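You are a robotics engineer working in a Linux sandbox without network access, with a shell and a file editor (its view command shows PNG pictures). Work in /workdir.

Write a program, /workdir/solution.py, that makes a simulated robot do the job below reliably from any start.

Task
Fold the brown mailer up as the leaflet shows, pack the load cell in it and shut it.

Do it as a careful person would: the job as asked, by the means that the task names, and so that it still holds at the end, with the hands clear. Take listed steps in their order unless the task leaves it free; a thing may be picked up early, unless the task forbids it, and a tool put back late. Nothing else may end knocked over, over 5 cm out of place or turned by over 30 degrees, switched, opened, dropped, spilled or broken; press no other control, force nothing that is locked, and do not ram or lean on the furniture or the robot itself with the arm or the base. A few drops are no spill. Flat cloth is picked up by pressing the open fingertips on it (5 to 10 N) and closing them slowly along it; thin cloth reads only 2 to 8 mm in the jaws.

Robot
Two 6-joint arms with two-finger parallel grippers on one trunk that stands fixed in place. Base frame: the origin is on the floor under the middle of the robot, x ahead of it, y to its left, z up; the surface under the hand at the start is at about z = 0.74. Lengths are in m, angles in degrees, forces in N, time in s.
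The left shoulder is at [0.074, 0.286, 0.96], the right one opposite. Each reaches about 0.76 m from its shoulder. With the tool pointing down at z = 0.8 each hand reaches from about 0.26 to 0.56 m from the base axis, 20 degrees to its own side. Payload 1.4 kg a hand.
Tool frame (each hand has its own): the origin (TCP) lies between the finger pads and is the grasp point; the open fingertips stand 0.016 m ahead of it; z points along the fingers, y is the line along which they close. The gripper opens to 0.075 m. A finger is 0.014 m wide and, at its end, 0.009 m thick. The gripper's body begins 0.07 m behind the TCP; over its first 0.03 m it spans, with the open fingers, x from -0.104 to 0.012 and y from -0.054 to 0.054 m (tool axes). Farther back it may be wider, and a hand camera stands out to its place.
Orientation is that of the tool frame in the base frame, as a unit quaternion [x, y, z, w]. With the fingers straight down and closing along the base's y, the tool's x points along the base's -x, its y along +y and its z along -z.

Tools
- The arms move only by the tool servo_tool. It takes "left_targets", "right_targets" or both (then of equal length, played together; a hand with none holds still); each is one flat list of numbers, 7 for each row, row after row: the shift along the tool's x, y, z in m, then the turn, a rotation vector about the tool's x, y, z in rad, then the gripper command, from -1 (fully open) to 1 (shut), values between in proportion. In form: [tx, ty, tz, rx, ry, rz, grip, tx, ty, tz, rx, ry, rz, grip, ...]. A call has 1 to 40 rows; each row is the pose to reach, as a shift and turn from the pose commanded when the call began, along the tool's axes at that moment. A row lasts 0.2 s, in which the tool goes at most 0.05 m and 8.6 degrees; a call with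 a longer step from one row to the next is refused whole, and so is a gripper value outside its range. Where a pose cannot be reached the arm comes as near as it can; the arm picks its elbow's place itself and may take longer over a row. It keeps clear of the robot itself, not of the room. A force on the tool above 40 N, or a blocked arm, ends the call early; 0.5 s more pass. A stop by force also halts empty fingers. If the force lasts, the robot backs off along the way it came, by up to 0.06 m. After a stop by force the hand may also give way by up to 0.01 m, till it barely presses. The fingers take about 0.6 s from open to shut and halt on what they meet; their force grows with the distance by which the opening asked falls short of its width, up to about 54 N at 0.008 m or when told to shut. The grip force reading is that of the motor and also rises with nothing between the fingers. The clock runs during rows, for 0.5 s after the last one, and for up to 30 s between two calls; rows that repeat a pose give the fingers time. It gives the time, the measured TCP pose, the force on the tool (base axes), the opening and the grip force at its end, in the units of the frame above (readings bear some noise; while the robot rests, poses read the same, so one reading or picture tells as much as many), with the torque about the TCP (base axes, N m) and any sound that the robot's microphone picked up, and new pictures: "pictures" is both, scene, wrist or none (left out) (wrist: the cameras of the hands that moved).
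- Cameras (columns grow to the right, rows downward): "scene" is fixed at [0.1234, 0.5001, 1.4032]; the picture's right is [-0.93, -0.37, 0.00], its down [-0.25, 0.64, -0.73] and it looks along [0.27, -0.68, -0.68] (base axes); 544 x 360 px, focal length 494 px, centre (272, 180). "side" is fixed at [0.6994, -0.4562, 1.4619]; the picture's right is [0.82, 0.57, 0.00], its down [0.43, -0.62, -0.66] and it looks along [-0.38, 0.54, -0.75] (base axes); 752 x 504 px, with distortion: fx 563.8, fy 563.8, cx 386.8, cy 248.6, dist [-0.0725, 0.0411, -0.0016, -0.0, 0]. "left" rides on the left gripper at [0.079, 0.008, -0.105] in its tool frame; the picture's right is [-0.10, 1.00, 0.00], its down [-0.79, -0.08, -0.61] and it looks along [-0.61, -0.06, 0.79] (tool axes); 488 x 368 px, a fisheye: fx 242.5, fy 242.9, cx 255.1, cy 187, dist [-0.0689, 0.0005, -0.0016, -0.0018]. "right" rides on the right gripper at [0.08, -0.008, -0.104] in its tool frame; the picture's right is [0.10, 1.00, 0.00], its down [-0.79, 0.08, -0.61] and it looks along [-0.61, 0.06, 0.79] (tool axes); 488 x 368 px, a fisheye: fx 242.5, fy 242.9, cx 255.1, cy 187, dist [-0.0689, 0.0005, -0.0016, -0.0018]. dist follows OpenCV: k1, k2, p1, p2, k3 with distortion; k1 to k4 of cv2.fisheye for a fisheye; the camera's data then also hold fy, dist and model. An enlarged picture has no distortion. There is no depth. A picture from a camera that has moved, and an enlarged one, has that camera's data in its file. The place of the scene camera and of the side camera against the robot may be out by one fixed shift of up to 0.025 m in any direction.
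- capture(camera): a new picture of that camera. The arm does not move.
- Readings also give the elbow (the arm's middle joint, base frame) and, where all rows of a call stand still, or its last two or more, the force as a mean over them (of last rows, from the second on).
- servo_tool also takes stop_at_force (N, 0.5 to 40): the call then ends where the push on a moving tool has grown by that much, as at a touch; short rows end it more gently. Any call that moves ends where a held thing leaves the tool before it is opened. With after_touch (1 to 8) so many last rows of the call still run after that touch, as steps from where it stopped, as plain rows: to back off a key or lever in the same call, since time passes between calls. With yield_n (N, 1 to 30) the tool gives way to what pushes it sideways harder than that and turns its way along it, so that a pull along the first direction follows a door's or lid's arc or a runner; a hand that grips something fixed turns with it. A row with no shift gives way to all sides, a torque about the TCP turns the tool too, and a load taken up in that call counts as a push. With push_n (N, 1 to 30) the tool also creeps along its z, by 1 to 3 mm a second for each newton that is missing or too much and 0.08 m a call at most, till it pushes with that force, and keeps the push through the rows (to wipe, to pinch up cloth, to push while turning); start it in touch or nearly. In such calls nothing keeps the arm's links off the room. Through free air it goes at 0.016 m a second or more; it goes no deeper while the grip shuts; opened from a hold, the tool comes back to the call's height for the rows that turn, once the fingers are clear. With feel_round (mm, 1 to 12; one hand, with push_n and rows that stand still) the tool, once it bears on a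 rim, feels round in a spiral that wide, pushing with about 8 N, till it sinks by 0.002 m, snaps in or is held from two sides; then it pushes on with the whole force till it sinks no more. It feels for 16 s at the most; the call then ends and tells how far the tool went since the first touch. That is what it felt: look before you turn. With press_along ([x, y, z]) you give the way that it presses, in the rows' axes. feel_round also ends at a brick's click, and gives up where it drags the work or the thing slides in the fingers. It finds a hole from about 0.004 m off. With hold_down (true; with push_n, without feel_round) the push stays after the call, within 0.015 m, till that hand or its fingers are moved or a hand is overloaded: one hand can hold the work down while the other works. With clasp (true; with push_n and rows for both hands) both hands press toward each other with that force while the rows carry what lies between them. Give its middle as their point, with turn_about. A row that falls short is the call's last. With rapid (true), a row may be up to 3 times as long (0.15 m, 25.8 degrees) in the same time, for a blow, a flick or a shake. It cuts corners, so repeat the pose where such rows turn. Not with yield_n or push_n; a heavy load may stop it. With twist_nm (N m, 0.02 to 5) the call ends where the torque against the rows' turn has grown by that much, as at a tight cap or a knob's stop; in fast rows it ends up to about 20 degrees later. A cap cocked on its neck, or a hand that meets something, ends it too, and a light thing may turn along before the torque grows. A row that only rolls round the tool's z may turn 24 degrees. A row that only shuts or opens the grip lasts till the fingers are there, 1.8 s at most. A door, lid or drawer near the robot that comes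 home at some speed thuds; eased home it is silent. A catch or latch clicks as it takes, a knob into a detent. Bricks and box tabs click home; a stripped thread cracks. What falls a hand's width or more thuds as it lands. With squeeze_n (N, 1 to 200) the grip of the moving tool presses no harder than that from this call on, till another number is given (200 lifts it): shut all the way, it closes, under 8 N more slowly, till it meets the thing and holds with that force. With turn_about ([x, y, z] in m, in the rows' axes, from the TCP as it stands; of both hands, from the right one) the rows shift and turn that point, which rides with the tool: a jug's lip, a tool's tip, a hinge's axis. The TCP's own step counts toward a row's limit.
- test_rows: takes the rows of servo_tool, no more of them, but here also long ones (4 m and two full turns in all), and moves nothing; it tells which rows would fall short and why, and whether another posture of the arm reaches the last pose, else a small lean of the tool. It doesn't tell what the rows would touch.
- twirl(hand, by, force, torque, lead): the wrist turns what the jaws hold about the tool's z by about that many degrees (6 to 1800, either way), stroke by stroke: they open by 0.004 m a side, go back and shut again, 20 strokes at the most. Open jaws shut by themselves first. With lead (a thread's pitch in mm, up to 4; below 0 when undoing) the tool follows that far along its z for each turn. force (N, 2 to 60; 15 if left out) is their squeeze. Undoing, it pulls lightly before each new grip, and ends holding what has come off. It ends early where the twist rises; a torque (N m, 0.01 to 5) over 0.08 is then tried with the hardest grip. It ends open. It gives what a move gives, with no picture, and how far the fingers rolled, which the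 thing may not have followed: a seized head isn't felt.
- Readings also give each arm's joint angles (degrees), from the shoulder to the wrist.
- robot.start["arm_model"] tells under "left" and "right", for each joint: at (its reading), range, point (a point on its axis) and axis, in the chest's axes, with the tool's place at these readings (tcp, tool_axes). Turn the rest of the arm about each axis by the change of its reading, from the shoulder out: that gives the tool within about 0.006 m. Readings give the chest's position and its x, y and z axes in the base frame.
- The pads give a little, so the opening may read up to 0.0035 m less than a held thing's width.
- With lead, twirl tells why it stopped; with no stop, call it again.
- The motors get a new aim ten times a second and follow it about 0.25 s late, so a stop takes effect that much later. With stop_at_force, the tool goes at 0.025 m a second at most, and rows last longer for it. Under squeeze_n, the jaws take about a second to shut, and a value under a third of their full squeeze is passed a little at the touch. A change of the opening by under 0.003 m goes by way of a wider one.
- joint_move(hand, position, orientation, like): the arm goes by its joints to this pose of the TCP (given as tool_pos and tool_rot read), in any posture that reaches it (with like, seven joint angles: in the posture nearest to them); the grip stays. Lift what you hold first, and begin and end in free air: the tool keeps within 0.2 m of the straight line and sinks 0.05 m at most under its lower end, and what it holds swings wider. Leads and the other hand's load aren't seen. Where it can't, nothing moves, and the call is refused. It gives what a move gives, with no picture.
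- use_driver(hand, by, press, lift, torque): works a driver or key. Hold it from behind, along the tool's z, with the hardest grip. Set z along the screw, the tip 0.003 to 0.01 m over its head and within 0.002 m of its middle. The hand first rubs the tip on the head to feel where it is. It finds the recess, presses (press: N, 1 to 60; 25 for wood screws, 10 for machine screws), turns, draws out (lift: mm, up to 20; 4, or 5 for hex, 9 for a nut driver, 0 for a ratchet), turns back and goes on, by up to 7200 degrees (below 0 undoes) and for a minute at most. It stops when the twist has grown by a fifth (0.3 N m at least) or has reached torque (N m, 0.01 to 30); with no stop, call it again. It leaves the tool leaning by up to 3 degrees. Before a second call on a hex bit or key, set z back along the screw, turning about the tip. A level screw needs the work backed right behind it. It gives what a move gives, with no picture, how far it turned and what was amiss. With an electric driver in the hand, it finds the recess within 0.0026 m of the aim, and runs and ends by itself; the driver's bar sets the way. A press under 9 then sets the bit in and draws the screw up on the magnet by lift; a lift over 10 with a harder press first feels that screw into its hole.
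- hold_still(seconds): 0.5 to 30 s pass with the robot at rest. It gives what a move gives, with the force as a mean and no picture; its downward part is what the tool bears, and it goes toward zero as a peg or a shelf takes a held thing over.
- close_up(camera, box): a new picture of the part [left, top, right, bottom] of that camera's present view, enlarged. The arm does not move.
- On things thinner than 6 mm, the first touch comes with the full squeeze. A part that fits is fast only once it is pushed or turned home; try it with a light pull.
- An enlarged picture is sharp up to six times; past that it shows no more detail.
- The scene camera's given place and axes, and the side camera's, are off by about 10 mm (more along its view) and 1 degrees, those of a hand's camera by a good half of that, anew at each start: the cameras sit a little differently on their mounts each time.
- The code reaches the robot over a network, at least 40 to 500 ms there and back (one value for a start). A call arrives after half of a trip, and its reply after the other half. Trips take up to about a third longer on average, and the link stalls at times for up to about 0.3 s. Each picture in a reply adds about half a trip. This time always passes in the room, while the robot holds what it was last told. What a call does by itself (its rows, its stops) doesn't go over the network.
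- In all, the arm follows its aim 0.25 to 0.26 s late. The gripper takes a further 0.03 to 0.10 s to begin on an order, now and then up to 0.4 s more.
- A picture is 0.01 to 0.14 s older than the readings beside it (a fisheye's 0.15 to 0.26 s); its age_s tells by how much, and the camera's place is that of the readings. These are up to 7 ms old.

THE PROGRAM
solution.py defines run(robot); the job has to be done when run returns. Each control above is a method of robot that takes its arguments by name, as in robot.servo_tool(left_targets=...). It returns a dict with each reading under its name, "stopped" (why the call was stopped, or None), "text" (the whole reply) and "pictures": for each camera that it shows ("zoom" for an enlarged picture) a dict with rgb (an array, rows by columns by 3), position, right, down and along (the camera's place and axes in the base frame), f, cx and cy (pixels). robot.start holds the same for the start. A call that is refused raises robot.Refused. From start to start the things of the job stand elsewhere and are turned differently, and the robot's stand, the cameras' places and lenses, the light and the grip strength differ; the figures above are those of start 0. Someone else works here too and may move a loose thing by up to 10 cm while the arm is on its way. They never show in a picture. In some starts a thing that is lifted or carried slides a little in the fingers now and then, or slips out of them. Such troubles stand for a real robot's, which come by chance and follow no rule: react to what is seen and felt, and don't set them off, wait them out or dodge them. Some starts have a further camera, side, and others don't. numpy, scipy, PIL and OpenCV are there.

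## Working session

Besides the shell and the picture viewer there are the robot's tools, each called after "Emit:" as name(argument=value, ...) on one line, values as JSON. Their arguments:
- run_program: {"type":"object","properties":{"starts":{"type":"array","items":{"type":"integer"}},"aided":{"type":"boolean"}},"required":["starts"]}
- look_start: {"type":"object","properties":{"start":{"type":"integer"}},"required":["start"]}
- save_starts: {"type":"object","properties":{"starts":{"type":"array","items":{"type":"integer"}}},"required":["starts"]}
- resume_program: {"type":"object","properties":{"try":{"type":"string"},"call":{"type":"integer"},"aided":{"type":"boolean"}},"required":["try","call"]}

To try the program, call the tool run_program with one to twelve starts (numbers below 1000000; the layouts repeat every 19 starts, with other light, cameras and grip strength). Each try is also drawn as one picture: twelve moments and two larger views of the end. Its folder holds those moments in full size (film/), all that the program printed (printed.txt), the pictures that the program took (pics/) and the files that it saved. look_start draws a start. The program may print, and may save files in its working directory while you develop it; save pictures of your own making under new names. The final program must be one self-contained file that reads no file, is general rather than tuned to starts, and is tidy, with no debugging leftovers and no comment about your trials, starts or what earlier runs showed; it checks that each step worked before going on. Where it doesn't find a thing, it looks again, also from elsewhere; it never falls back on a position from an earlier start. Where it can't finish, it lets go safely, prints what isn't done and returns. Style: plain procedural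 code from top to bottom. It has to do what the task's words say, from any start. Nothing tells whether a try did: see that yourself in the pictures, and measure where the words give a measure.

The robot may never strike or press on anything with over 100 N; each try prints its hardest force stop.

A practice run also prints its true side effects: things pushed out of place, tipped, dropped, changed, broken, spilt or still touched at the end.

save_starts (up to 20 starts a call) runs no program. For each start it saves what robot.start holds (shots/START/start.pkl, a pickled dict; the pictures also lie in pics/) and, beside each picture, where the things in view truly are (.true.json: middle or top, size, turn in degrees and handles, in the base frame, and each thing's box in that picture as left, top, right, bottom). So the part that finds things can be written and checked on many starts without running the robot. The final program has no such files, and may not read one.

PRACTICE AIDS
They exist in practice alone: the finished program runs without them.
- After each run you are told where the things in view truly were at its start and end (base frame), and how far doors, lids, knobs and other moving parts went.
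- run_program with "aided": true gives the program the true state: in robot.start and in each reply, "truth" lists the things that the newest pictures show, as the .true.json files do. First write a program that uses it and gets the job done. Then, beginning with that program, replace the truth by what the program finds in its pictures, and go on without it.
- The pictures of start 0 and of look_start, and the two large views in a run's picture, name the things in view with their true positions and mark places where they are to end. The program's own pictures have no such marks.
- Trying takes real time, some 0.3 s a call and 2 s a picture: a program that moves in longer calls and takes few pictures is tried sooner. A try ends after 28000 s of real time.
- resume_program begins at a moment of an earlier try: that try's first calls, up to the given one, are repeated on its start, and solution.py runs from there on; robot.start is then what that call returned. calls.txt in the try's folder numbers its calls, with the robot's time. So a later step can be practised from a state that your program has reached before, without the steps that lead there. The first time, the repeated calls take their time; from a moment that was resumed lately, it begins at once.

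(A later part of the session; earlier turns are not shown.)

```bash
cd /workdir; cat src/p3.py
```

```text
# ---------------------------------------------------------------- key poses

END = np.array([0, 0, 17.5])        # between the fingertips
X, Y, Z = np.eye(3)
FLOOR_PLAN = on_table(0, 0, 0)
NUDGES = [spin(2 * unit(np.array(axis))) for axis in product((-1, 0, 1), repeat=3)]
DETOURS = [(0, 0, 0), (0, 0, 35), (0, 40, 15), (-40, 0, 20), (0, 0, 80), (0, 80, 40), (-50, 50, 60)]
DECK = np.array([[0, 0, 860]]), np.array([[207, 410, 25]])      # the robot's own deck, as a box
DECK_EDGES = np.array(list(product([207], range(-410, 411, 20), (835, 885))))


def key(place, turn, point=END, gap=0, push=(0, 0, 0), frame=None):
    """A point of the tool at a place in the mailer's frame, with the hand's turn, its gap and its push."""
    return {'frame': S['mailer'] if frame is None else frame, 'place': np.array(place, float), 'turn': turn,
            'point': np.array(point, float), 'gap': gap, 'push': np.array(push, float)}


def key_at(tool, gap):
    return key((0, 0, 0), np.eye(3), (0, 0, 0), gap, frame=tool)


def vary(k, by=(0, 0, 0), **changes):
    return {**k, 'place': k['place'] + by, **changes}


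def eased(k, by=(0, 0, 0), **changes):
    return vary(k, by, push=np.zeros(3), **changes)


def backed(k, distance, up=0):
    return eased(k, up * Z - distance * k['turn'][:, 2])


def key_pose(k):
    return k['frame'] @ pose(k['place'] - k['turn'] @ k['point'], k['turn'])


def lean(camera, towards, by):
    """Fingers down and the camera at one azimuth; then the hand leant over towards another."""
    return rz(towards) @ ry(by) @ rz(camera - towards) @ rx(180)


def tip(turn, way, gap=0, finger=None):
    """The point of the fingertips that leads that way; with finger, of the finger on that side alone."""
    x, y, _ = np.tanh(8 * turn.T @ way)
    if finger is None:
        return np.array([7 * x, (gap / 2 + 7.5) * y, END[2]])
    return np.array([7 * x, np.sign(turn[:, 1] @ finger) * (gap / 2 + 3.75) + 3.75 * y, END[2]])


def on_panel(name, x, y, angles, off=0):
    """A point of the flat blank's underside, or that far off it, as it lies now; and the way it folds."""
    frame = panel_frames(angles)[name]
    return apply(frame, [x, y, -CARD / 2 - off]), frame[:3, 2]


def touch(name, x, y, angles, turn, off=0, force=0, gap=0, finger=None):
    place, way = on_panel(name, x, y, angles, off)
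    return key(place, turn, tip(turn, way, gap, finger), gap, force * way)


def fingertips(hand, point=END):
    return apply(inv(S['mailer']) @ tool_pose(hand), point)


def joints_for(hand, k):
    """The joint angles to ask for, so that the soft arm comes to this key and pushes as it says; and their margin."""
    q, margin = inverse(hand, key_pose(k))
    if k['push'].any():
        q = q + np.degrees(jacobian(hand, q, k['point']).T @ k['frame'][:3, :3] @ k['push'] / STIFFNESS)
    q = q - S['offsets'][hand]
    return q, min(margin + 3, inverse(hand, forward(hand, q))[1], (q - LIMITS[:, 0]).min(), (LIMITS[:, 1] - q).min())


def command(hand, k):
    """The pose to ask for at this key. At the edge of the arm's reach, the hand is turned as little as will do."""
    for _ in range(12):
        q, margin = joints_for(hand, k)
        if margin > 2:
            return forward(hand, q)
        k = max((vary(k, turn=turn @ k['turn']) for turn in NUDGES), key=lambda trial: joints_for(hand, trial)[1])
    raise Trouble(f'the {hand} hand cannot reach')


def leeway(hand, k):
    """The least room that the arm has at this key: to its limits, the deck, the table and what stands there."""
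    tool, area = key_pose(k), S['area']
    q, margin = joints_for(hand, k)
    if margin < -4:
        return 3 * margin
    corners = hand_corners(tool, k['gap'])
    every, body = corners.reshape(-1, 3), corners[10:].reshape(-1, 3)
    _, y, height = (body - TABLE * Z).T
    beyond_tape = np.maximum(height - 190, (height - (area['tape'] - 50 - y)) / 1.4)
    leaflet = area['far'] + 0.3 * (every[:, 2] - TABLE) - every[:, 0]
    deck = [min(box_distance(hand_corners(there, k['gap']).reshape(-1, 3), *DECK),
                box_distance(apply(inv(there), DECK_EDGES), *hand_boxes(k['gap'])))
            for there in (tool, forward(hand, q))]
    return min(3 * margin, *deck, height.min() + 5, beyond_tape.min() + 10, leaflet.min())


def between_arms(hand, tool, gap):
    """The distance from this arm, with its tool at this pose, to the other arm."""
    other = OTHER[hand]
    arms = [(tool, gap, arm_points(hand, tool)), (tool_pose(other), opening(other), arm_points(other, tool_pose(other)))]
    distances = [norm(arms[0][2][:, None] - arms[1][2], axis=2).min() - 2 * ARM_RADIUS]
    for (mine, my_gap, _), (theirs, their_gap, balls) in (arms, arms[::-1]):
        corners = hand_corners(theirs, their_gap).reshape(-1, 3)
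        distances += [box_distance(apply(inv(mine), corners), *hand_boxes(my_gap)),
                      box_distance(apply(inv(mine), balls), *hand_boxes(my_gap)) - ARM_RADIUS]
    return min(distances)


def room_beside(hand, k):
    """The distance from this key's arm to the other arm, and from its hand to the mailer."""
    tool, (places, _, owners) = key_pose(k), COARSE_RIM
    card = place_points(placed_panels(inv(tool) @ S['mailer'], S['angles']), places, owners)
    return min(box_distance(card, *hand_boxes(k['gap'])), between_arms(hand, tool, k['gap']))


def room_for(hand, keys):
    return min(leeway(hand, k) for k in keys)


# ---------------------------------------------------------------- motion

def note(reply):
    S['reply'] = reply
    S['clicked'] |= 'click' in str(reply.get('heard'))
    return reply


def set_aim(hand, aim):
    """Go to this pose by the joints, which also settles what the commanded pose is after a stop."""
    try:
        note(S['robot'].joint_move(hand=hand, position=(aim[:3, 3] / 1000).tolist(),
                                   orientation=Rotation.from_matrix(aim[:3, :3]).as_quat().tolist()))
        S['aim'][hand] = aim
    except S['robot'].Refused:
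        S['aim'][hand] = reading(hand)


def play(paths, **options):
    """Run a list of (pose, gap) rows for each hand named."""
    length = max(map(len, paths.values()))
    paths = {hand: rows + rows[-1:] * (length - len(rows)) for hand, rows in paths.items()}
    count, targets = min(length, 40), {}
    for hand, rows in paths.items():
        steps = [(inv(S['aim'][hand]) @ aim, gap) for aim, gap in rows[:count]]
        targets[hand + '_targets'] = [float(x) for step, gap in steps for x in (
            *step[:3, 3] / 1000, *np.radians(spin_of(step[:3, :3])), np.clip(1 - gap / 37.5, -1, 1))]
    try:
        reply = note(S['robot'].servo_tool(pictures='none', **targets, **options))
    except S['robot'].Refused as refusal:
        raise Trouble(f'a move was refused: {refusal}')
    stop = reply['stopped']
    if stop and 'left the tool' not in stop:        # card that gives way in the jaws is told as a lost hold
        for hand in HANDS:
            S['gap'][hand] = opening(hand)
            set_aim(hand, reading(hand))
        raise Trouble(stop)
    done = int(stop.split('row ')[1].split()[0]) if stop else count
    for hand, rows in paths.items():
        S['aim'][hand], S['gap'][hand] = rows[done - 1]
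    for hand in HANDS:
        if stop or any(name.startswith(hand) and 'out of reach' in name for name in reply):
            set_aim(hand, S['aim'][hand])
    done -= bool(stop)
    if done < length:
        return play({hand: rows[done:] for hand, rows in paths.items()}, **options)
    return reply


def straight_rows(hand, keys, step=30, turn=7, hold=0):
    rows, start, gap = [], S['aim'][hand], S['gap'][hand]
    for k in keys:
        goal = command(hand, k)
        shift, swing = goal[:3, 3] - start[:3, 3], spin_of(start[:3, :3].T @ goal[:3, :3])
        count = max(1, int(np.ceil(max(norm(shift) / step, norm(swing) / turn))))
        rows += [(pose(start[:3, 3] + u * shift, start[:3, :3] @ spin(u * swing)), gap + u * (k['gap'] - gap))
                 for u in np.arange(1, count + 1) / count]
        start, gap = goal, k['gap']
    return rows + rows[-1:] * hold


def move(hand, *keys, step=30, turn=7, hold=0, **options):
    return play({hand: straight_rows(hand, keys, step, turn, hold)}, **options)


def move_both(keys, step=30, turn=7, hold=0, **options):
    return play({hand: straight_rows(hand, [k], step, turn, hold) for hand, k in keys.items()}, **options)


def travel(hand, k, hold=1, **options):
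    """Through free air, with all joints turning evenly; the path is raised or bowed out where it lacks room."""
    start, goal = S['aim'][hand], command(hand, k)
    a, b = inverse(hand, start)[0], inverse(hand, goal)[0]

    def along(u, detour):
        here = forward(hand, a + u * (b - a)) if u < 1 else goal.copy()
        here[2, 3] = max(here[2, 3], start[2, 3] + u * (goal[2, 3] - start[2, 3]))
        here[:3, 3] += min(1, 1.5 * sin(180 * u)) * np.array(detour) * [1, -SIDE[hand], 1]
        return here

    def room(detour):
        keys = [key_at(corrected(hand, along(u, detour)), max(k['gap'], S['gap'][hand]))
                for u in np.linspace(0.1, 0.9, 9)]
        return min(12, *[min(room_beside(hand, there), 2 * leeway(hand, there) - 6) for there in keys])

    detour = DETOURS[0]
    if S['mailer'] is not None and room(detour) < 12:
        detour = max(DETOURS, key=lambda detour: room(detour) - norm(detour) / 30)
    rows, last = [], start
    for u in np.linspace(0, 1, 201):
        here = along(u, detour)
        change = inv(last) @ here
        if u == 1 or norm(change[:3, 3]) > 36 or np.trace(change[:3, :3]) < 1 + 2 * cos(6.5):
            rows.append((here, k['gap']))
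            last = here
    return play({hand: rows + rows[-1:] * hold}, **options)


def wait(seconds):
    note(S['robot'].hold_still(seconds=seconds))


def park_key(hand):
    return key((280, -360 * SIDE[hand], 250), lean(180, 0, 0), END, 75, frame=FLOOR_PLAN)


def park(hand):
    travel(hand, park_key(hand), 0, squeeze_n=200)


def pinch_shut(hand, k, what, squeeze=45):
    """Close the fingers at this key and make sure that one sheet of card is between them."""
    move(hand, eased(k, gap=0), hold=1, squeeze_n=squeeze)
    if not 0.7 < opening(hand) < 4.5:
        raise Trouble(f'the {hand} hand missed the {what}')


def stand_back():
    """Open the fingers a little, draw them out along their own length and take both hands away."""
    S['holds'].clear()
    for hand in HANDS:
        try:
            k = key_at(tool_pose(hand), min(opening(hand) + 20, 75))
            if k['frame'][2, 3] < TABLE + 190:
                move(hand, k, hold=2, squeeze_n=200)
                out = backed(k, 60)
                move(hand, out, step=15)
                move(hand, vary(out, k['frame'][2, :3] * 60))
            park(hand)
        except Trouble:
            set_aim(hand, key_pose(park_key(hand)))


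# ---------------------------------------------------------------- looking

def towards_shoulder(hand, place):
    return azimuth(shoulder(hand)[:2] - place[:2])


def sight_keys(hand, target, options, least=25):
    """Of these (camera, towards, by, distance), those from which the hand can look at a place on the table."""
    home = towards_shoulder(hand, target)
    for camera, towards, by, distance in options:
        point = S['mounts'][hand][:3, 3] + distance * np.array([-sin(22), 0, cos(22)])
        k = key(target - TABLE * Z, lean(home + camera, home + towards, by), point, 75, frame=FLOOR_PLAN)
        if leeway(hand, k) > least and (S['mailer'] is None or room_beside(hand, k) > 35):
            yield k


def glance(hand):
    return make_view(hand, S['robot'].capture(camera=hand)['pictures'][hand])


def snapshot(hand, k):
    travel(hand, k, 2, squeeze_n=200)
    return glance(hand)


def expect(spread, **angles):
    """Note the angles that creases should now have, and how far off they may be."""
    S['angles'].update(angles)
    S['unsure'].update(dict.fromkeys(angles, spread))


def suspect(*states):
    """Note other states, as crease angles, in which the mailer may be found."""
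    S['maybe'] = states


def fit_mailer(view, slack):
    """The share of the silhouette that agrees, the pose and the crease angles that suit this view best."""
    loose = ('front', 'back', 'lid', 'flap', 'outerL', 'outerR', 'wingL', 'wingR')
    spreads = {**{name: 5 for name in loose if S['angles'][name]}, **S['unsure']}
    fits = [rough_fit(view, S['mailer'], {**S['angles'], **state}, spreads, slack) for state in ({}, *S['maybe'])]
    _, frame, angles = max(fits, key=lambda fit: fit[0])
    frame, angles, share = fine_fit(view, frame, angles, list(spreads))
    return share, on_table(*planar(frame)), angles


def look(hand, slack=10):
    """Measure the mailer's pose and its doubtful creases with this hand's camera; in doubt, from elsewhere too."""
    s, seen, fits = SIDE[hand], [], []
    target = apply(S['mailer'], [0, 10, 35 if S['angles']['back'] > 30 else 0])
    options = [(s * camera, s * towards, by, distance) for distance in (280, 330, 390)
               for camera, towards in ((40, 10), (10, 10), (40, 40), (-30, -10), (-70, 0), (80, 0))
               for by in (12, 25, 0, 40)]
    for k in sight_keys(hand, target, options):
        if all(norm(key_pose(k)[:3, 3] - place) > 45 for place in seen):
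            seen.append(key_pose(k)[:3, 3])
            view = snapshot(hand, k)
            fits.append((*fit_mailer(view, slack), view))
            if fits[-1][0] < 0.6:
                fits.append((*fit_mailer(view, 40), view))
            if fits[-1][0] > 0.86 - 0.06 * len(seen) or len(seen) == 3:
                break
    share, frame, angles, view = max(fits, key=lambda fit: fit[0], default=(0, None, None, None))
    if share < 0.6:
        raise Trouble('the mailer cannot be made out')
    S.update(mailer=frame, angles=angles, unsure={}, maybe=())
    return view


def survey():
    """Raise the hands, and find the blank and the free part of the table."""
    for hand in HANDS:
        k = key_at(reading(hand), 75)
        move(hand, backed(k, max(TABLE + 250 - k['frame'][2, 3], 0)))
        park(hand)
        set_aim(hand, S['aim'][hand])
    for inwards, by in ((60, 0), (170, 10), (120, 25)):
        views = [snapshot(hand, vary(park_key(hand), (3 * by, SIDE[hand] * inwards, 0), turn=lean(180, 180, by)))
                 for hand in HANDS]
        frame, share = max((find_blank([view]) for view in views), key=lambda found: found[1])
        area = find_work_area(views)
        if share > 0.55 and area:
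            S.update(mailer=frame, area=area)
            return
    raise Trouble('the blank is not in sight')


def spread_out(hand, keys, count):
    """So many of these keys, as unlike in the arm's joints as can be, in an order that keeps moves short."""
    joints = np.array([inverse(hand, key_pose(k))[0] for k in keys]) * [2, 2, 2, 1, 1, 0.6]
    chosen = [0]
    while len(chosen) < min(count, len(keys)):
        chosen.append(norm(joints[:, None] - joints[chosen], axis=2).min(1).argmax())
    return [keys[i] for i in sorted(chosen, key=lambda i: joints[i, 5])]


def find_fingertip(grey, guess):
    left, top = np.round(guess).astype(int) - [30, 32]
    window = cv2.resize(grey[top:top + 80, left:left + 60], None, fx=4, fy=4, interpolation=cv2.INTER_CUBIC)
    threshold = (np.percentile(window[-40:], 15) + np.percentile(window[:100], 40)) / 2
    _, labels, stats, _ = cv2.connectedComponentsWithStats(np.uint8(window < threshold))
    rows, columns = np.nonzero(labels == 1 + stats[1:, cv2.CC_STAT_AREA].argmax())
    return np.array([columns[rows < rows.min() + 6].mean() + 0.5, rows.min() + 0.5]) / 4 - 0.5 + [left, top]


def solve_calibration(sightings):
    """Joint offsets and camera mounts with which all views agree on one blank that lies on the table."""
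    open_tips = np.array([[5, -38.5, 16], [5, 38.5, 16]])
    lenses, tips = {view['hand']: view['lens'] for view, _ in sightings}, {}
    for hand in HANDS:
        grey = np.median([view['grey'] for view, _ in sightings if view['hand'] == hand], 0)
        guesses = project(lenses[hand], apply(inv(S['stated mounts'][hand]), open_tips))
        tips[hand] = np.array([find_fingertip(grey, guess) for guess in guesses])
    spread = np.array([30, 30, 6] + ([2] * 6 + [6, 6, 9] + [0.6] * 3) * 2)

    def unpack(v):
        parts = dict(zip(HANDS, v[3:].reshape(2, 12)))
        return (S['mailer'] @ pose([v[0], v[1], 0], rz(v[2])), {hand: parts[hand][:6] for hand in HANDS},
                {hand: S['stated mounts'][hand] @ twist(parts[hand][6:]) for hand in HANDS})

    def residuals(v):
        frame, offsets, mounts = unpack(v)
        errors = []
        for view, seen in sightings:
            tool = forward(view['hand'], view['joints'] + offsets[view['hand']])
            error, end = tool @ mounts[view['hand']] @ seen @ inv(frame), apply(tool, END)
            errors += [*(apply(error, end) - end), *spin_of(error[:3, :3]) * 4]
        for hand in HANDS:
            errors += list(3 * (project(lenses[hand], apply(inv(mounts[hand]), open_tips)) - tips[hand]).ravel())
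        return np.r_[errors, 0.7 * v / spread]

    result = least_squares(residuals, np.zeros(27), loss='soft_l1', f_scale=1.5, x_scale=spread)
    return *unpack(result.x), abs(result.fun[:6 * len(sightings)]).max()


def calibrate():
    """Use the flat blank as a target, to learn how far joints and cameras are from what they read."""
    options = [(towards + camera, towards, by, distance) for distance, camera, towards, by in
               product((260, 320), (0, -50, 50), (0, -45, 45), (10, -5, 25, 40))]
    sightings = []
    for hand, count in (('left', 6), ('right', 6), ('left', 1)):
        park(OTHER[hand])
        keys = list(sight_keys(hand, apply(S['mailer'], [0, 35, 0]), options))
        for k in spread_out(hand, keys, count) if keys else []:
            view = snapshot(hand, k)
            frame, _, share = fine_fit(view, find_blank([view])[0], {}, [], level=False)
            if share > 0.75:
                sightings.append((view, inv(camera_pose(view)) @ frame))
                S['mailer'] = on_table(*planar(frame))
    views = [view for view, _ in sightings]
    if any(sum(view['hand'] == hand for view in views) < 4 for hand in HANDS):
        raise Trouble('too few good views of the blank')
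    frame, offsets, mounts, worst = solve_calibration(sightings)
    if worst > 8:
        raise Trouble('the views of the blank do not agree')
    S.update(mailer=frame, offsets=offsets, mounts=mounts)
    S['area'] = find_work_area(views) or S['area']
    S['cell'] = find_disc(views, cell_ground(), CELL_HEIGHT)[0]


def cell_ground():
    area, xs, ys = S['area'], GRID[:, 0, 0], GRID[0, :, 1]
    return GRID[(xs > area['near'] - 30) & (xs < area['far'] + 20)][:, (ys > area['tape'] - 190) & (ys < area['left'] + 30)]


def cell_seen_near(view, place, within, floor=0, least=0.5):
    """Whether this view shows the cell's top so near to a place; a clear view brings the cell's place up to date."""
    reach = within + 42
    grid = place + np.mgrid[-reach:reach + 1, -reach:reach + 1].transpose(1, 2, 0)
    spot, score = find_disc([view], grid, floor + CELL_HEIGHT)
    found = score > least and norm(spot - place) < within
    if found and score > 0.55:
        S['cell'] = spot
    return found


def look_for_cell(hand):
    """Find the cell's top from close by; if it is not where it was, search the table and look again."""
    options = [(camera, 0, by, distance) for distance in (230, 290, 350) for by in (0, 12, 25, 40)
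               for camera in (45, -45, 0, 90, -90)]
    middle = np.array([(S['area']['near'] + S['area']['far']) / 2, S['area']['tape'] + 60])
    for overview in (False, False, True, False):
        place = middle if overview else S['cell']
        k = next(sight_keys(hand, np.r_[place, TABLE + CELL_HEIGHT], options[40:] if overview else options), None)
        if k:
            view = snapshot(hand, k)
            if cell_seen_near(view, place, 25):
                return
            S['cell'] = find_disc([view], cell_ground(), CELL_HEIGHT)[0]
    raise Trouble('the load cell is not in sight')
```

```bash
cd /workdir; cat src/p1.py; cat src/harness.py
```

```text
"""Fold a flat mailer (FEFCO 0427) as its leaflet shows, pack the load cell in it and shut it.

Lengths are in mm, angles in degrees, forces in N. The mailer's own frame lies under the middle of its
base, with x to its right, y towards the lid and z up. The hand cameras find the mailer and the angles of
its creases by fitting a model of it to their pictures; the same fit checks each fold.
"""
from functools import lru_cache
from itertools import product

import cv2
import numpy as np
from numpy.linalg import inv, norm
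from scipy.optimize import least_squares
from scipy.spatial.transform import Rotation

HANDS = ('left', 'right')
OTHER = {'left': 'right', 'right': 'left'}
SIDE = {'left': -1, 'right': 1}     # the side of the mailer that a hand works on
TAG = {'left': 'L', 'right': 'R'}
TABLE = 740
CARD = 2.8
CELL_RADIUS, CELL_HEIGHT = 26, 36

S = {}                              # all that the program knows of the robot and the room


class Trouble(Exception):
    """A step did not go as meant."""


# ---------------------------------------------------------------- geometry

def cos(a):
    return np.cos(np.radians(a))


def sin(a):
    return np.sin(np.radians(a))


def rx(a):
    c, s = cos(a), sin(a)
    return np.array([[1, 0, 0], [0, c, -s], [0, s, c]])


def ry(a):
    c, s = cos(a), sin(a)
    return np.array([[c, 0, s], [0, 1, 0], [-s, 0, c]])


def rz(a):
    c, s = cos(a), sin(a)
    return np.array([[c, -s, 0], [s, c, 0], [0, 0, 1]])


def spin(vector):
    return cv2.Rodrigues(np.radians(np.array(vector, float)))[0]


def spin_of(turn):
    return np.degrees(Rotation.from_matrix(turn).as_rotvec())


def pose(place, turn=np.eye(3)):
    matrix = np.eye(4)
    matrix[:3, :3], matrix[:3, 3] = turn, place
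    return matrix


def twist(v):
    return pose(v[:3], spin(v[3:6]))


def apply(matrix, points):
    return np.asarray(points) @ matrix[:3, :3].T + matrix[:3, 3]


def on_table(x, y, yaw):
    return pose([x, y, TABLE], rz(yaw))


def azimuth(v):
    return np.degrees(np.arctan2(v[1], v[0]))


def planar(frame):
    return np.array([frame[0, 3], frame[1, 3], azimuth(frame[:3, 0])])


def wrap(a):
    return (a + 180) % 360 - 180


def unit(v):
    return v / (norm(v, axis=-1, keepdims=True) + 1e-9)


# ---------------------------------------------------------------- the arms

LIMITS = np.array([[-148, 173], [-88, 118], [2, 175], [-88, 88], [2, 178], [-118, 118]], float)
STIFFNESS = np.array([80, 80, 80, 10, 10, 10]) * 1000.0     # N mm a radian
LINKS = np.array([[0, 0, 264], [-60, 0, 245], [0, 0, 74]])
WRIST_TO_TOOL = np.array([44.1, 0, 166.3])
ARM_RADIUS = 42


def shoulder(hand):
    return np.array([60, -300 * SIDE[hand], 960])


def forward(hand, q):
    """The tool's pose at these joint angles."""
    s = SIDE[hand]
    turn = rz(s * q[0])
    place = shoulder(hand) + turn @ [20, 0, 0]
    for angle, link in zip(q[1:4], LINKS):
        turn = turn @ ry(angle)
        place = place + turn @ link
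    turn = turn @ rx(s * (q[4] - 90)) @ rz(s * q[5])
    return pose(place + turn @ WRIST_TO_TOOL, turn)


def inverse(hand, tool):
    """The joint angles for this pose of the tool, and how far they stay from the arm's limits."""
    s = SIDE[hand]
    wrist = tool[:3, 3] - tool[:3, :3] @ WRIST_TO_TOOL - shoulder(hand)
    heading = azimuth(wrist)
    turn = rz(-heading) @ tool[:3, :3]
    pitch = azimuth([turn[2, 2], turn[0, 2]]) % 360
    roll = -np.degrees(np.arcsin(np.clip(turn[1, 2], -1, 1)))
    rest = rx(-roll) @ ry(-pitch) @ turn
    out = np.hypot(*wrist[:2]) - 20 - LINKS[2, 2] * sin(pitch)
    up = wrist[2] - LINKS[2, 2] * cos(pitch)
    upper, fore = norm(LINKS[:2], axis=1)
    stretch = (out ** 2 + up ** 2 - upper ** 2 - fore ** 2) / (2 * upper * fore)
    bend = np.degrees(np.arccos(np.clip(stretch, -1, 1)))
    lift = azimuth([up, out]) - azimuth([upper + fore * cos(bend), fore * sin(bend)])
    elbow = bend + azimuth([LINKS[1, 2], -LINKS[1, 0]])
    q = np.array([s * heading, lift, elbow, pitch - lift - elbow, 90 + s * roll, s * azimuth(rest[:, 0])])
    return q, min((q - LIMITS[:, 0]).min(), (LIMITS[:, 1] - q).min(), (0.985 - stretch) * 200)


def jacobian(hand, q, point):
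    here = apply(forward(hand, q), point)
    moved = [apply(forward(hand, q + 0.01 * step), point) for step in np.eye(6)]
    return (np.array(moved) - here).T / np.radians(0.01)


@lru_cache
def hand_boxes(gap):
    """The hand as boxes in the tool's frame (middles and half sizes): fingers, body, wrist and camera."""
    slices = ((-7, 4, 17, 7.5), (-20, -8, 4, 8.5), (-34, -20, -8, 11), (-52, -32, -20, 15),
              (-78, -44, -32, 20), (-104, -64, -44, 23))
    boxes = [(x, 8, *sorted([s * gap / 2, s * (gap / 2 + thick)]), z0, z1)
             for x, z0, z1, thick in slices for s in (-1, 1)]
    boxes += [(-104, 12, -54, 54, -86, -64), (-98, -14, -29, 29, -112, -86), (-73, -15, -29, 29, -240, -112),
              (-15, 80, -12, 12, -122, -110), (72, 104, -22, 22, -131, -99)]
    boxes = np.reshape(boxes, (-1, 3, 2))
    return boxes.mean(2), np.ptp(boxes, axis=2) / 2


def arm_points(hand, tool):
    """Middles of balls that make up the forearm and the wrist."""
    q = inverse(hand, tool)[0]
    turn = rz(SIDE[hand] * q[0])
    joints = [shoulder(hand) + turn @ [20, 0, 0]]
    for angle, link in zip(q[1:4], LINKS):
        turn = turn @ ry(angle)
        joints.append(joints[-1] + turn @ link)
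    return np.array([*np.linspace(joints[1], joints[2], 7), joints[3] + turn @ [-65, 0, 0],
                     joints[3] + turn @ [-50, 0, -45]])


def hand_corners(tool, gap):
    middles, halves = hand_boxes(gap)
    return apply(tool, middles[:, None] + halves[:, None] * np.array(list(product((-1, 1), repeat=3))))


def box_distance(points, middles, halves):
    outside = abs(points[:, None] - middles) - halves
    return (norm(np.maximum(outside, 0), axis=2) + np.minimum(outside.max(2), 0)).min()


def reading(hand):
    reply = S['reply']
    return pose(np.array(reply[hand + '_tool_pos']) * 1000,
                Rotation.from_quat(reply[hand + '_tool_rot']).as_matrix())


def corrected(hand, tool):
    """Where the tool truly is when it reads so, by the calibrated joint offsets."""
    return forward(hand, inverse(hand, tool)[0] + S['offsets'][hand])


def tool_pose(hand):
    return corrected(hand, reading(hand))


def opening(hand):
    return S['reply'][hand + '_opening'] * 1000


# ---------------------------------------------------------------- the mailer

def mirror(outline):
    return [(-x, y) for x, y in outline[::-1]]


def lay_out_panels():
    """Each panel of the flat blank: its parent, a point and the axis of its crease, and its outline."""
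    middle = {
        'base': (None, 0, 1, [(73.2, -44), (73.2, 44)]),
        'front': ('base', -44, -1, [(0.1, -81.5), (5.4, -83), (9.4, -86.9), (10.9, -92.4), (70.2, -92.4),
                                    (70.2, -44)]),
        'back': ('base', 44, 1, [(70.2, 44), (70.2, 93.2)]),
        'lid': ('back', 93.2, 1, [(62.3, 93.2), (62.3, 177.6)]),
        'flap': ('lid', 177.6, 1, [(57.2, 177.6), (57.2, 199), (55.6, 207), (51, 213.8), (44.3, 218.4),
                                   (36.2, 220)])}
    paired = {
        'outer': ('base', 73.2, [(73.2, -44), (79, -45.4), (122.3, -45.4), (122.3, 45.4), (79, 45.4),
                                 (73.2, 44)]),
        'top': ('outer', 122.3, [(122.3, -41.2), (129.2, -41.2), (129.2, 41.2), (122.3, 41.2)]),
        'inner': ('top', 129.2, [(129.2, -41.2), (175.7, -38.4), (175.7, -10), (178.7, -8), (178.7, 8),
                                 (175.7, 10), (175.7, 38.4), (129.2, 41.2)]),
        'frontear': ('front', 70.2, [(70.2, -90.2), (84.5, -89.5), (109.6, -75), (109.6, -50.5), (106, -47),
                                     (70.2, -47)]),
        'backear': ('back', 70.2, [(70.2, 47), (106, 47), (109.6, 50.5), (109.6, 75.5), (84.5, 90),
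                                   (70.2, 90.8)]),
        'wing': ('lid', 62.3, [(62.3, 95.8), (69, 97), (76, 101), (83, 107), (89.5, 113.5), (96, 122),
                               (101.8, 131.5), (101.8, 157), (62.3, 170.5)])}
    panels = {name: (parent, np.array([0, y, 0]), np.array([way, 0, 0]), np.array(half + mirror(half)))
              for name, (parent, y, way, half) in middle.items()}
    for (name, (parent, x, outline)), hand in product(paired.items(), HANDS):
        s, tag = SIDE[hand], TAG[hand]
        panels[name + tag] = (parent if parent in middle else parent + tag, np.array([s * x, 0, 0]),
                              np.array([0, -s, 0]), np.array(outline if s > 0 else mirror(outline)))
    return panels


def rim_points(spacing):
    """Points all along the panels' outlines: place, the step along the outline there, and the panel."""
    places, steps, owners = [], [], []
    for index, (_, _, _, outline) in enumerate(PANELS.values()):
        outline = np.c_[outline, np.zeros(len(outline))]
        for a, b in zip(outline, np.roll(outline, -1, 0)):
            count = max(1, int(norm(b - a) / spacing))
            places += [a + (b - a) * (i + 0.5) / count for i in range(count)]
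            steps += [(b - a) / count] * count
            owners += [index] * count
    return np.array(places), np.array(steps), np.array(owners)


PANELS = lay_out_panels()
FINE_RIM, COARSE_RIM = rim_points(4), rim_points(10)
STENCIL_ORIGIN = np.array([200, 150])
STENCILS = np.array([cv2.fillPoly(np.zeros((800, 800), np.uint8),
                                  [np.int32((outline + STENCIL_ORIGIN) * 16)], 1, shift=3)
                     for _, _, _, outline in PANELS.values()])


def panel_frames(angles):
    """For each panel, the pose that takes it from the flat blank to its place at these crease angles."""
    frames = {'base': pose([0, 0, CARD / 2])}
    for name, (parent, point, axis, _) in PANELS.items():
        if parent:
            turn = spin(axis * angles.get(name, 0))
            frames[name] = frames[parent] @ pose(point - turn @ point, turn)
    return frames


def placed_panels(frame, angles):
    return frame @ np.array(list(panel_frames(angles).values()))


def place_points(frames, points, owners):
    return np.einsum('nij,nj->ni', frames[owners, :3, :3], points) + frames[owners, :3, 3]


def first_hit(frames, points, faces):
    """Where rays from the origin first meet card; 1 is at the given points, infinity is nowhere."""
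    back = inv(frames)
    eye, rays = back[:, :3, 3], points @ back[:, :3, :3].transpose(0, 2, 1)
    nearest = np.full(len(points), np.inf)
    for face in faces:
        along = (face - eye[:, 2:]) / np.where(abs(rays[..., 2]) < 1e-6, 1e-6, rays[..., 2])
        spot = np.clip((eye[:, None, :2] + along[..., None] * rays[..., :2] + STENCIL_ORIGIN) * 2 + 0.5, 0, 799)
        column, row = spot.astype(int).transpose(2, 0, 1)
        met = (STENCILS[np.arange(len(frames))[:, None], row, column] > 0) & (along > 0)
        nearest = np.minimum(nearest, np.where(met, along, np.inf).min(0))
    return nearest




# ================================================================ development harness
import pickle, base64, copy, traceback, time, os
np.set_printoptions(suppress=True, linewidth=200, precision=1)
STATE = None
UNTIL = None
TRACE = []
CAM = 'scene'
TXT = open('out.txt', 'a')
LOG, MARKS, LOOKS, TRUTH, N = [], {}, [], {}, [-1]
def say(*a): TXT.write(' '.join(map(str, a)) + '\n'); TXT.flush()
def print_(*a): say('>>', N[0], *a)
def tang():
    out = {}
    for n, t in TRUTH.items():
        if 'now' in t and n.startswith('brown'):
            w = n.split()[2:]; s = {'left': 'L', 'right': 'R'}.get(w[0], ''); k = ' '.join(w[1:] if s else w)
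            out[{'front wall': 'front', 'back wall': 'back', 'lid': 'lid', 'tuck flap': 'flap', 'outer wall': 'outer', 'wall top': 'top', 'inner wall': 'inner', 'front ear': 'frontear', 'back ear': 'backear', 'lid wing': 'wing'}[k] + s] = t['now']
    return out
def tpose():
    t = TRUTH.get('brown mailer')
    return None if t is None else np.array([t['centre'][0] * 1000, t['centre'][1] * 1000, t['yaw']])
def small(r):
    r = {k: v for k, v in r.items() if k not in ('arm_model', 'text')}
    r['pictures'] = {c: {**p, 'rgb': cv2.imencode('.png', p['rgb'])[1].tobytes()} for c, p in (r.get('pictures') or {}).items()}
    return r
def state(): return copy.deepcopy({k: (v if k != 'reply' else {a: b for a, b in v.items() if a not in ('pictures', 'arm_model')}) for k, v in S.items() if k != 'robot'})
class Spy:
    def __init__(s, robot): s.r = robot; s.Refused = robot.Refused; s.start = robot.start
    def __getattr__(s, name):
        def call(**k):
            stack = [f.name for f in traceback.extract_stack()[:-1] if f.name not in ('play', 'move', 'run', 'attempt', 'travel', 'move_both', '<module>', '<lambda>', 'look_', 'wrapped') and f.filename == __file__ ][-3:]
            try: r = getattr(s.r, name)(**k)
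            except s.Refused as e: say('   refused', name, stack, e); raise
            N[0] += 1
            if r.get('truth'): TRUTH.clear()
            for t in r.get('truth') or []: TRUTH[t['name']] = t
            LOG.append((N[0], stack, small(r), dict(S['aim']), {k: S.get(k) for k in ('mailer', 'offsets')}))
            for a, b in r.items():
                if not a.startswith(('left_', 'right_', 'chest', 'text', 'clock', 'truth', 'pictures', 'stopped in', 'stops so')) and b and 'joints allow' not in a or 'leant' in a:
                    say('  !', N[0], stack[-1:], a[:60], str(b)[:110])
            return r
        return call
def draw(view, rgb, frame, angles):
    im = (255 * (rgb[..., ::-1] / 255.) ** .75).astype(np.uint8).copy()
    F = placed_panels(inv(camera_pose(view)) @ frame, angles); P = place_points(F, FINE_RIM[0], FINE_RIM[2])
    for u in project(view['lens'], P[first_hit(F, P, [0]) > .97]) * 16: cv2.circle(im, tuple(np.int32(u).tolist()), 10, (0, 0, 255), -1, cv2.LINE_AA, 4)
    return im
_look, _fine, _cell, _cal = look, fine_fit, look_for_cell, solve_calibration
SHARE = []
_mv = make_view
def make_view(hand, picture): return {**_mv(hand, picture), 'rgb': picture['rgb']}
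def fine_fit(*a, **k):
    out = _fine(*a, **k); SHARE.append(out[2]); return out
def look(hand, slack=10):
    before = state(); SHARE.clear(); n0 = N[0]
    try: view = _look(hand, slack)
    finally: LOOKS.append((n0 + 1, hand, slack, before, copy.deepcopy(TRUTH)))
    T, t = tang(), tpose(); A = S['angles']
    d = '' if t is None else planar(S['mailer']) - t
    if t is not None: d[2] = wrap(d[2])
    names = [n for n in A if n in before['unsure'] or abs(A[n] - T.get(n, A[n])) > 14 or n in ('front', 'back') and A[n]]
    say(f'  {N[0]} look {hand[0]}', np.round(planar(S['mailer'])).astype(int), d, ' '.join(f"{n}={A[n]:.0f}/{T.get(n, -99):.0f}" for n in names), 'q', *['%.2f' % s for s in SHARE])
    cv2.imwrite(f'look{N[0]:03d}.jpg', draw(view, view['rgb'], S['mailer'], A))
    return view
def look_for_cell(*a, **k):
    _cell(*a, **k)
_near, _disc = cell_seen_near, find_disc
DISC = [0]
def find_disc(*a):
    out = _disc(*a); DISC[0] = out; return out
def cell_seen_near(view, place, *a):
    ok = _near(view, place, *a); t = TRUTH.get('load cell')
    say(f'  {N[0]} disc', ok, DISC[0][0] - place, '%.2f' % DISC[0][1], '' if t is None else DISC[0][0] - np.array(t['centre'][:2]) * 1000); return ok
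def solve_calibration(s):
    out = _cal(s); say('  cal', len(s), 'worst %.1f' % out[3], *out[1].values(), 'q', min(SHARE)); return out
_play = play
def play(paths, *a, **k):
    st = [f for f in traceback.extract_stack() if f.filename == __file__]
    out = _play(paths, *a, **k)
    names = [f.name for f in st]
    hit = [f for f in st if f.name in TRACE or f.lineno in TRACE]
    if hit and names.count('play') == 1 and 'travel' not in names and 'look' not in names:
        TRUTH.clear(); r = S['robot'].capture(camera=CAM); t = TRUTH.get('brown mailer', {})
        cv2.imwrite(f'tr{N[0]:03d}.jpg', r['pictures'][CAM]['rgb'][..., ::-1])
        say(f'    {N[0]} {hit[-1].name}:{hit[-1].lineno}', *[f'{h[0]}{np.round(fingertips(h)).astype(int)} g{opening(h):.1f}' for h in paths], '|', *[f'{n}={v:.0f}' for n, v in tang().items() if abs(v) > 2], '|', np.int32(np.array(t.get('centre', [0])) * 1000), t.get('yaw'), t.get('tilt'))
    return out
TRIES = 3
def attempt(name, step, _a=attempt):
    if TRIES > 1: return _a(name, step)
    try: step(); return True
    except Trouble as e: say('>>', N[0], e)
def run(robot):
    global print
    print = print_
    os.makedirs('.', exist_ok=True)
    spy = Spy(robot); first = 0
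    if STATE:
        st, N[0], first, T = pickle.loads(base64.b64decode(STATE)); S.update({'clicked': False, 'maybe': (), **st}); S['robot'] = spy; TRUTH.update(T)
    else:
        for t in robot.start.get('truth') or []: TRUTH[t['name']] = t
        begin(spy); LOG.append((-1, [], small(robot.start), dict(S['aim']))); N[0] = 0
    try:
        for index, (name, step) in list(enumerate(STEPS))[first:]:
            MARKS[index] = (state(), N[0], index, copy.deepcopy(TRUTH))
            if index == UNTIL: break
            say('==', index, name, 'call', N[0], 't', S['reply']['clock'], {k: int(v) for k, v in S['area'].items()} if index == 2 else '')
            if not attempt(name, step): say('FAILED', index); break
        else: stand_back(); say('DONE t', S['reply']['clock'])
    except Exception:
        say('CRASH', '\n'.join(l for l in traceback.format_exc().split('\n')[-7:]))
    finally:
        pickle.dump(LOG, open('log.pkl', 'wb')); pickle.dump(MARKS, open('marks.pkl', 'wb')); pickle.dump(LOOKS, open('looks.pkl', 'wb'))
```

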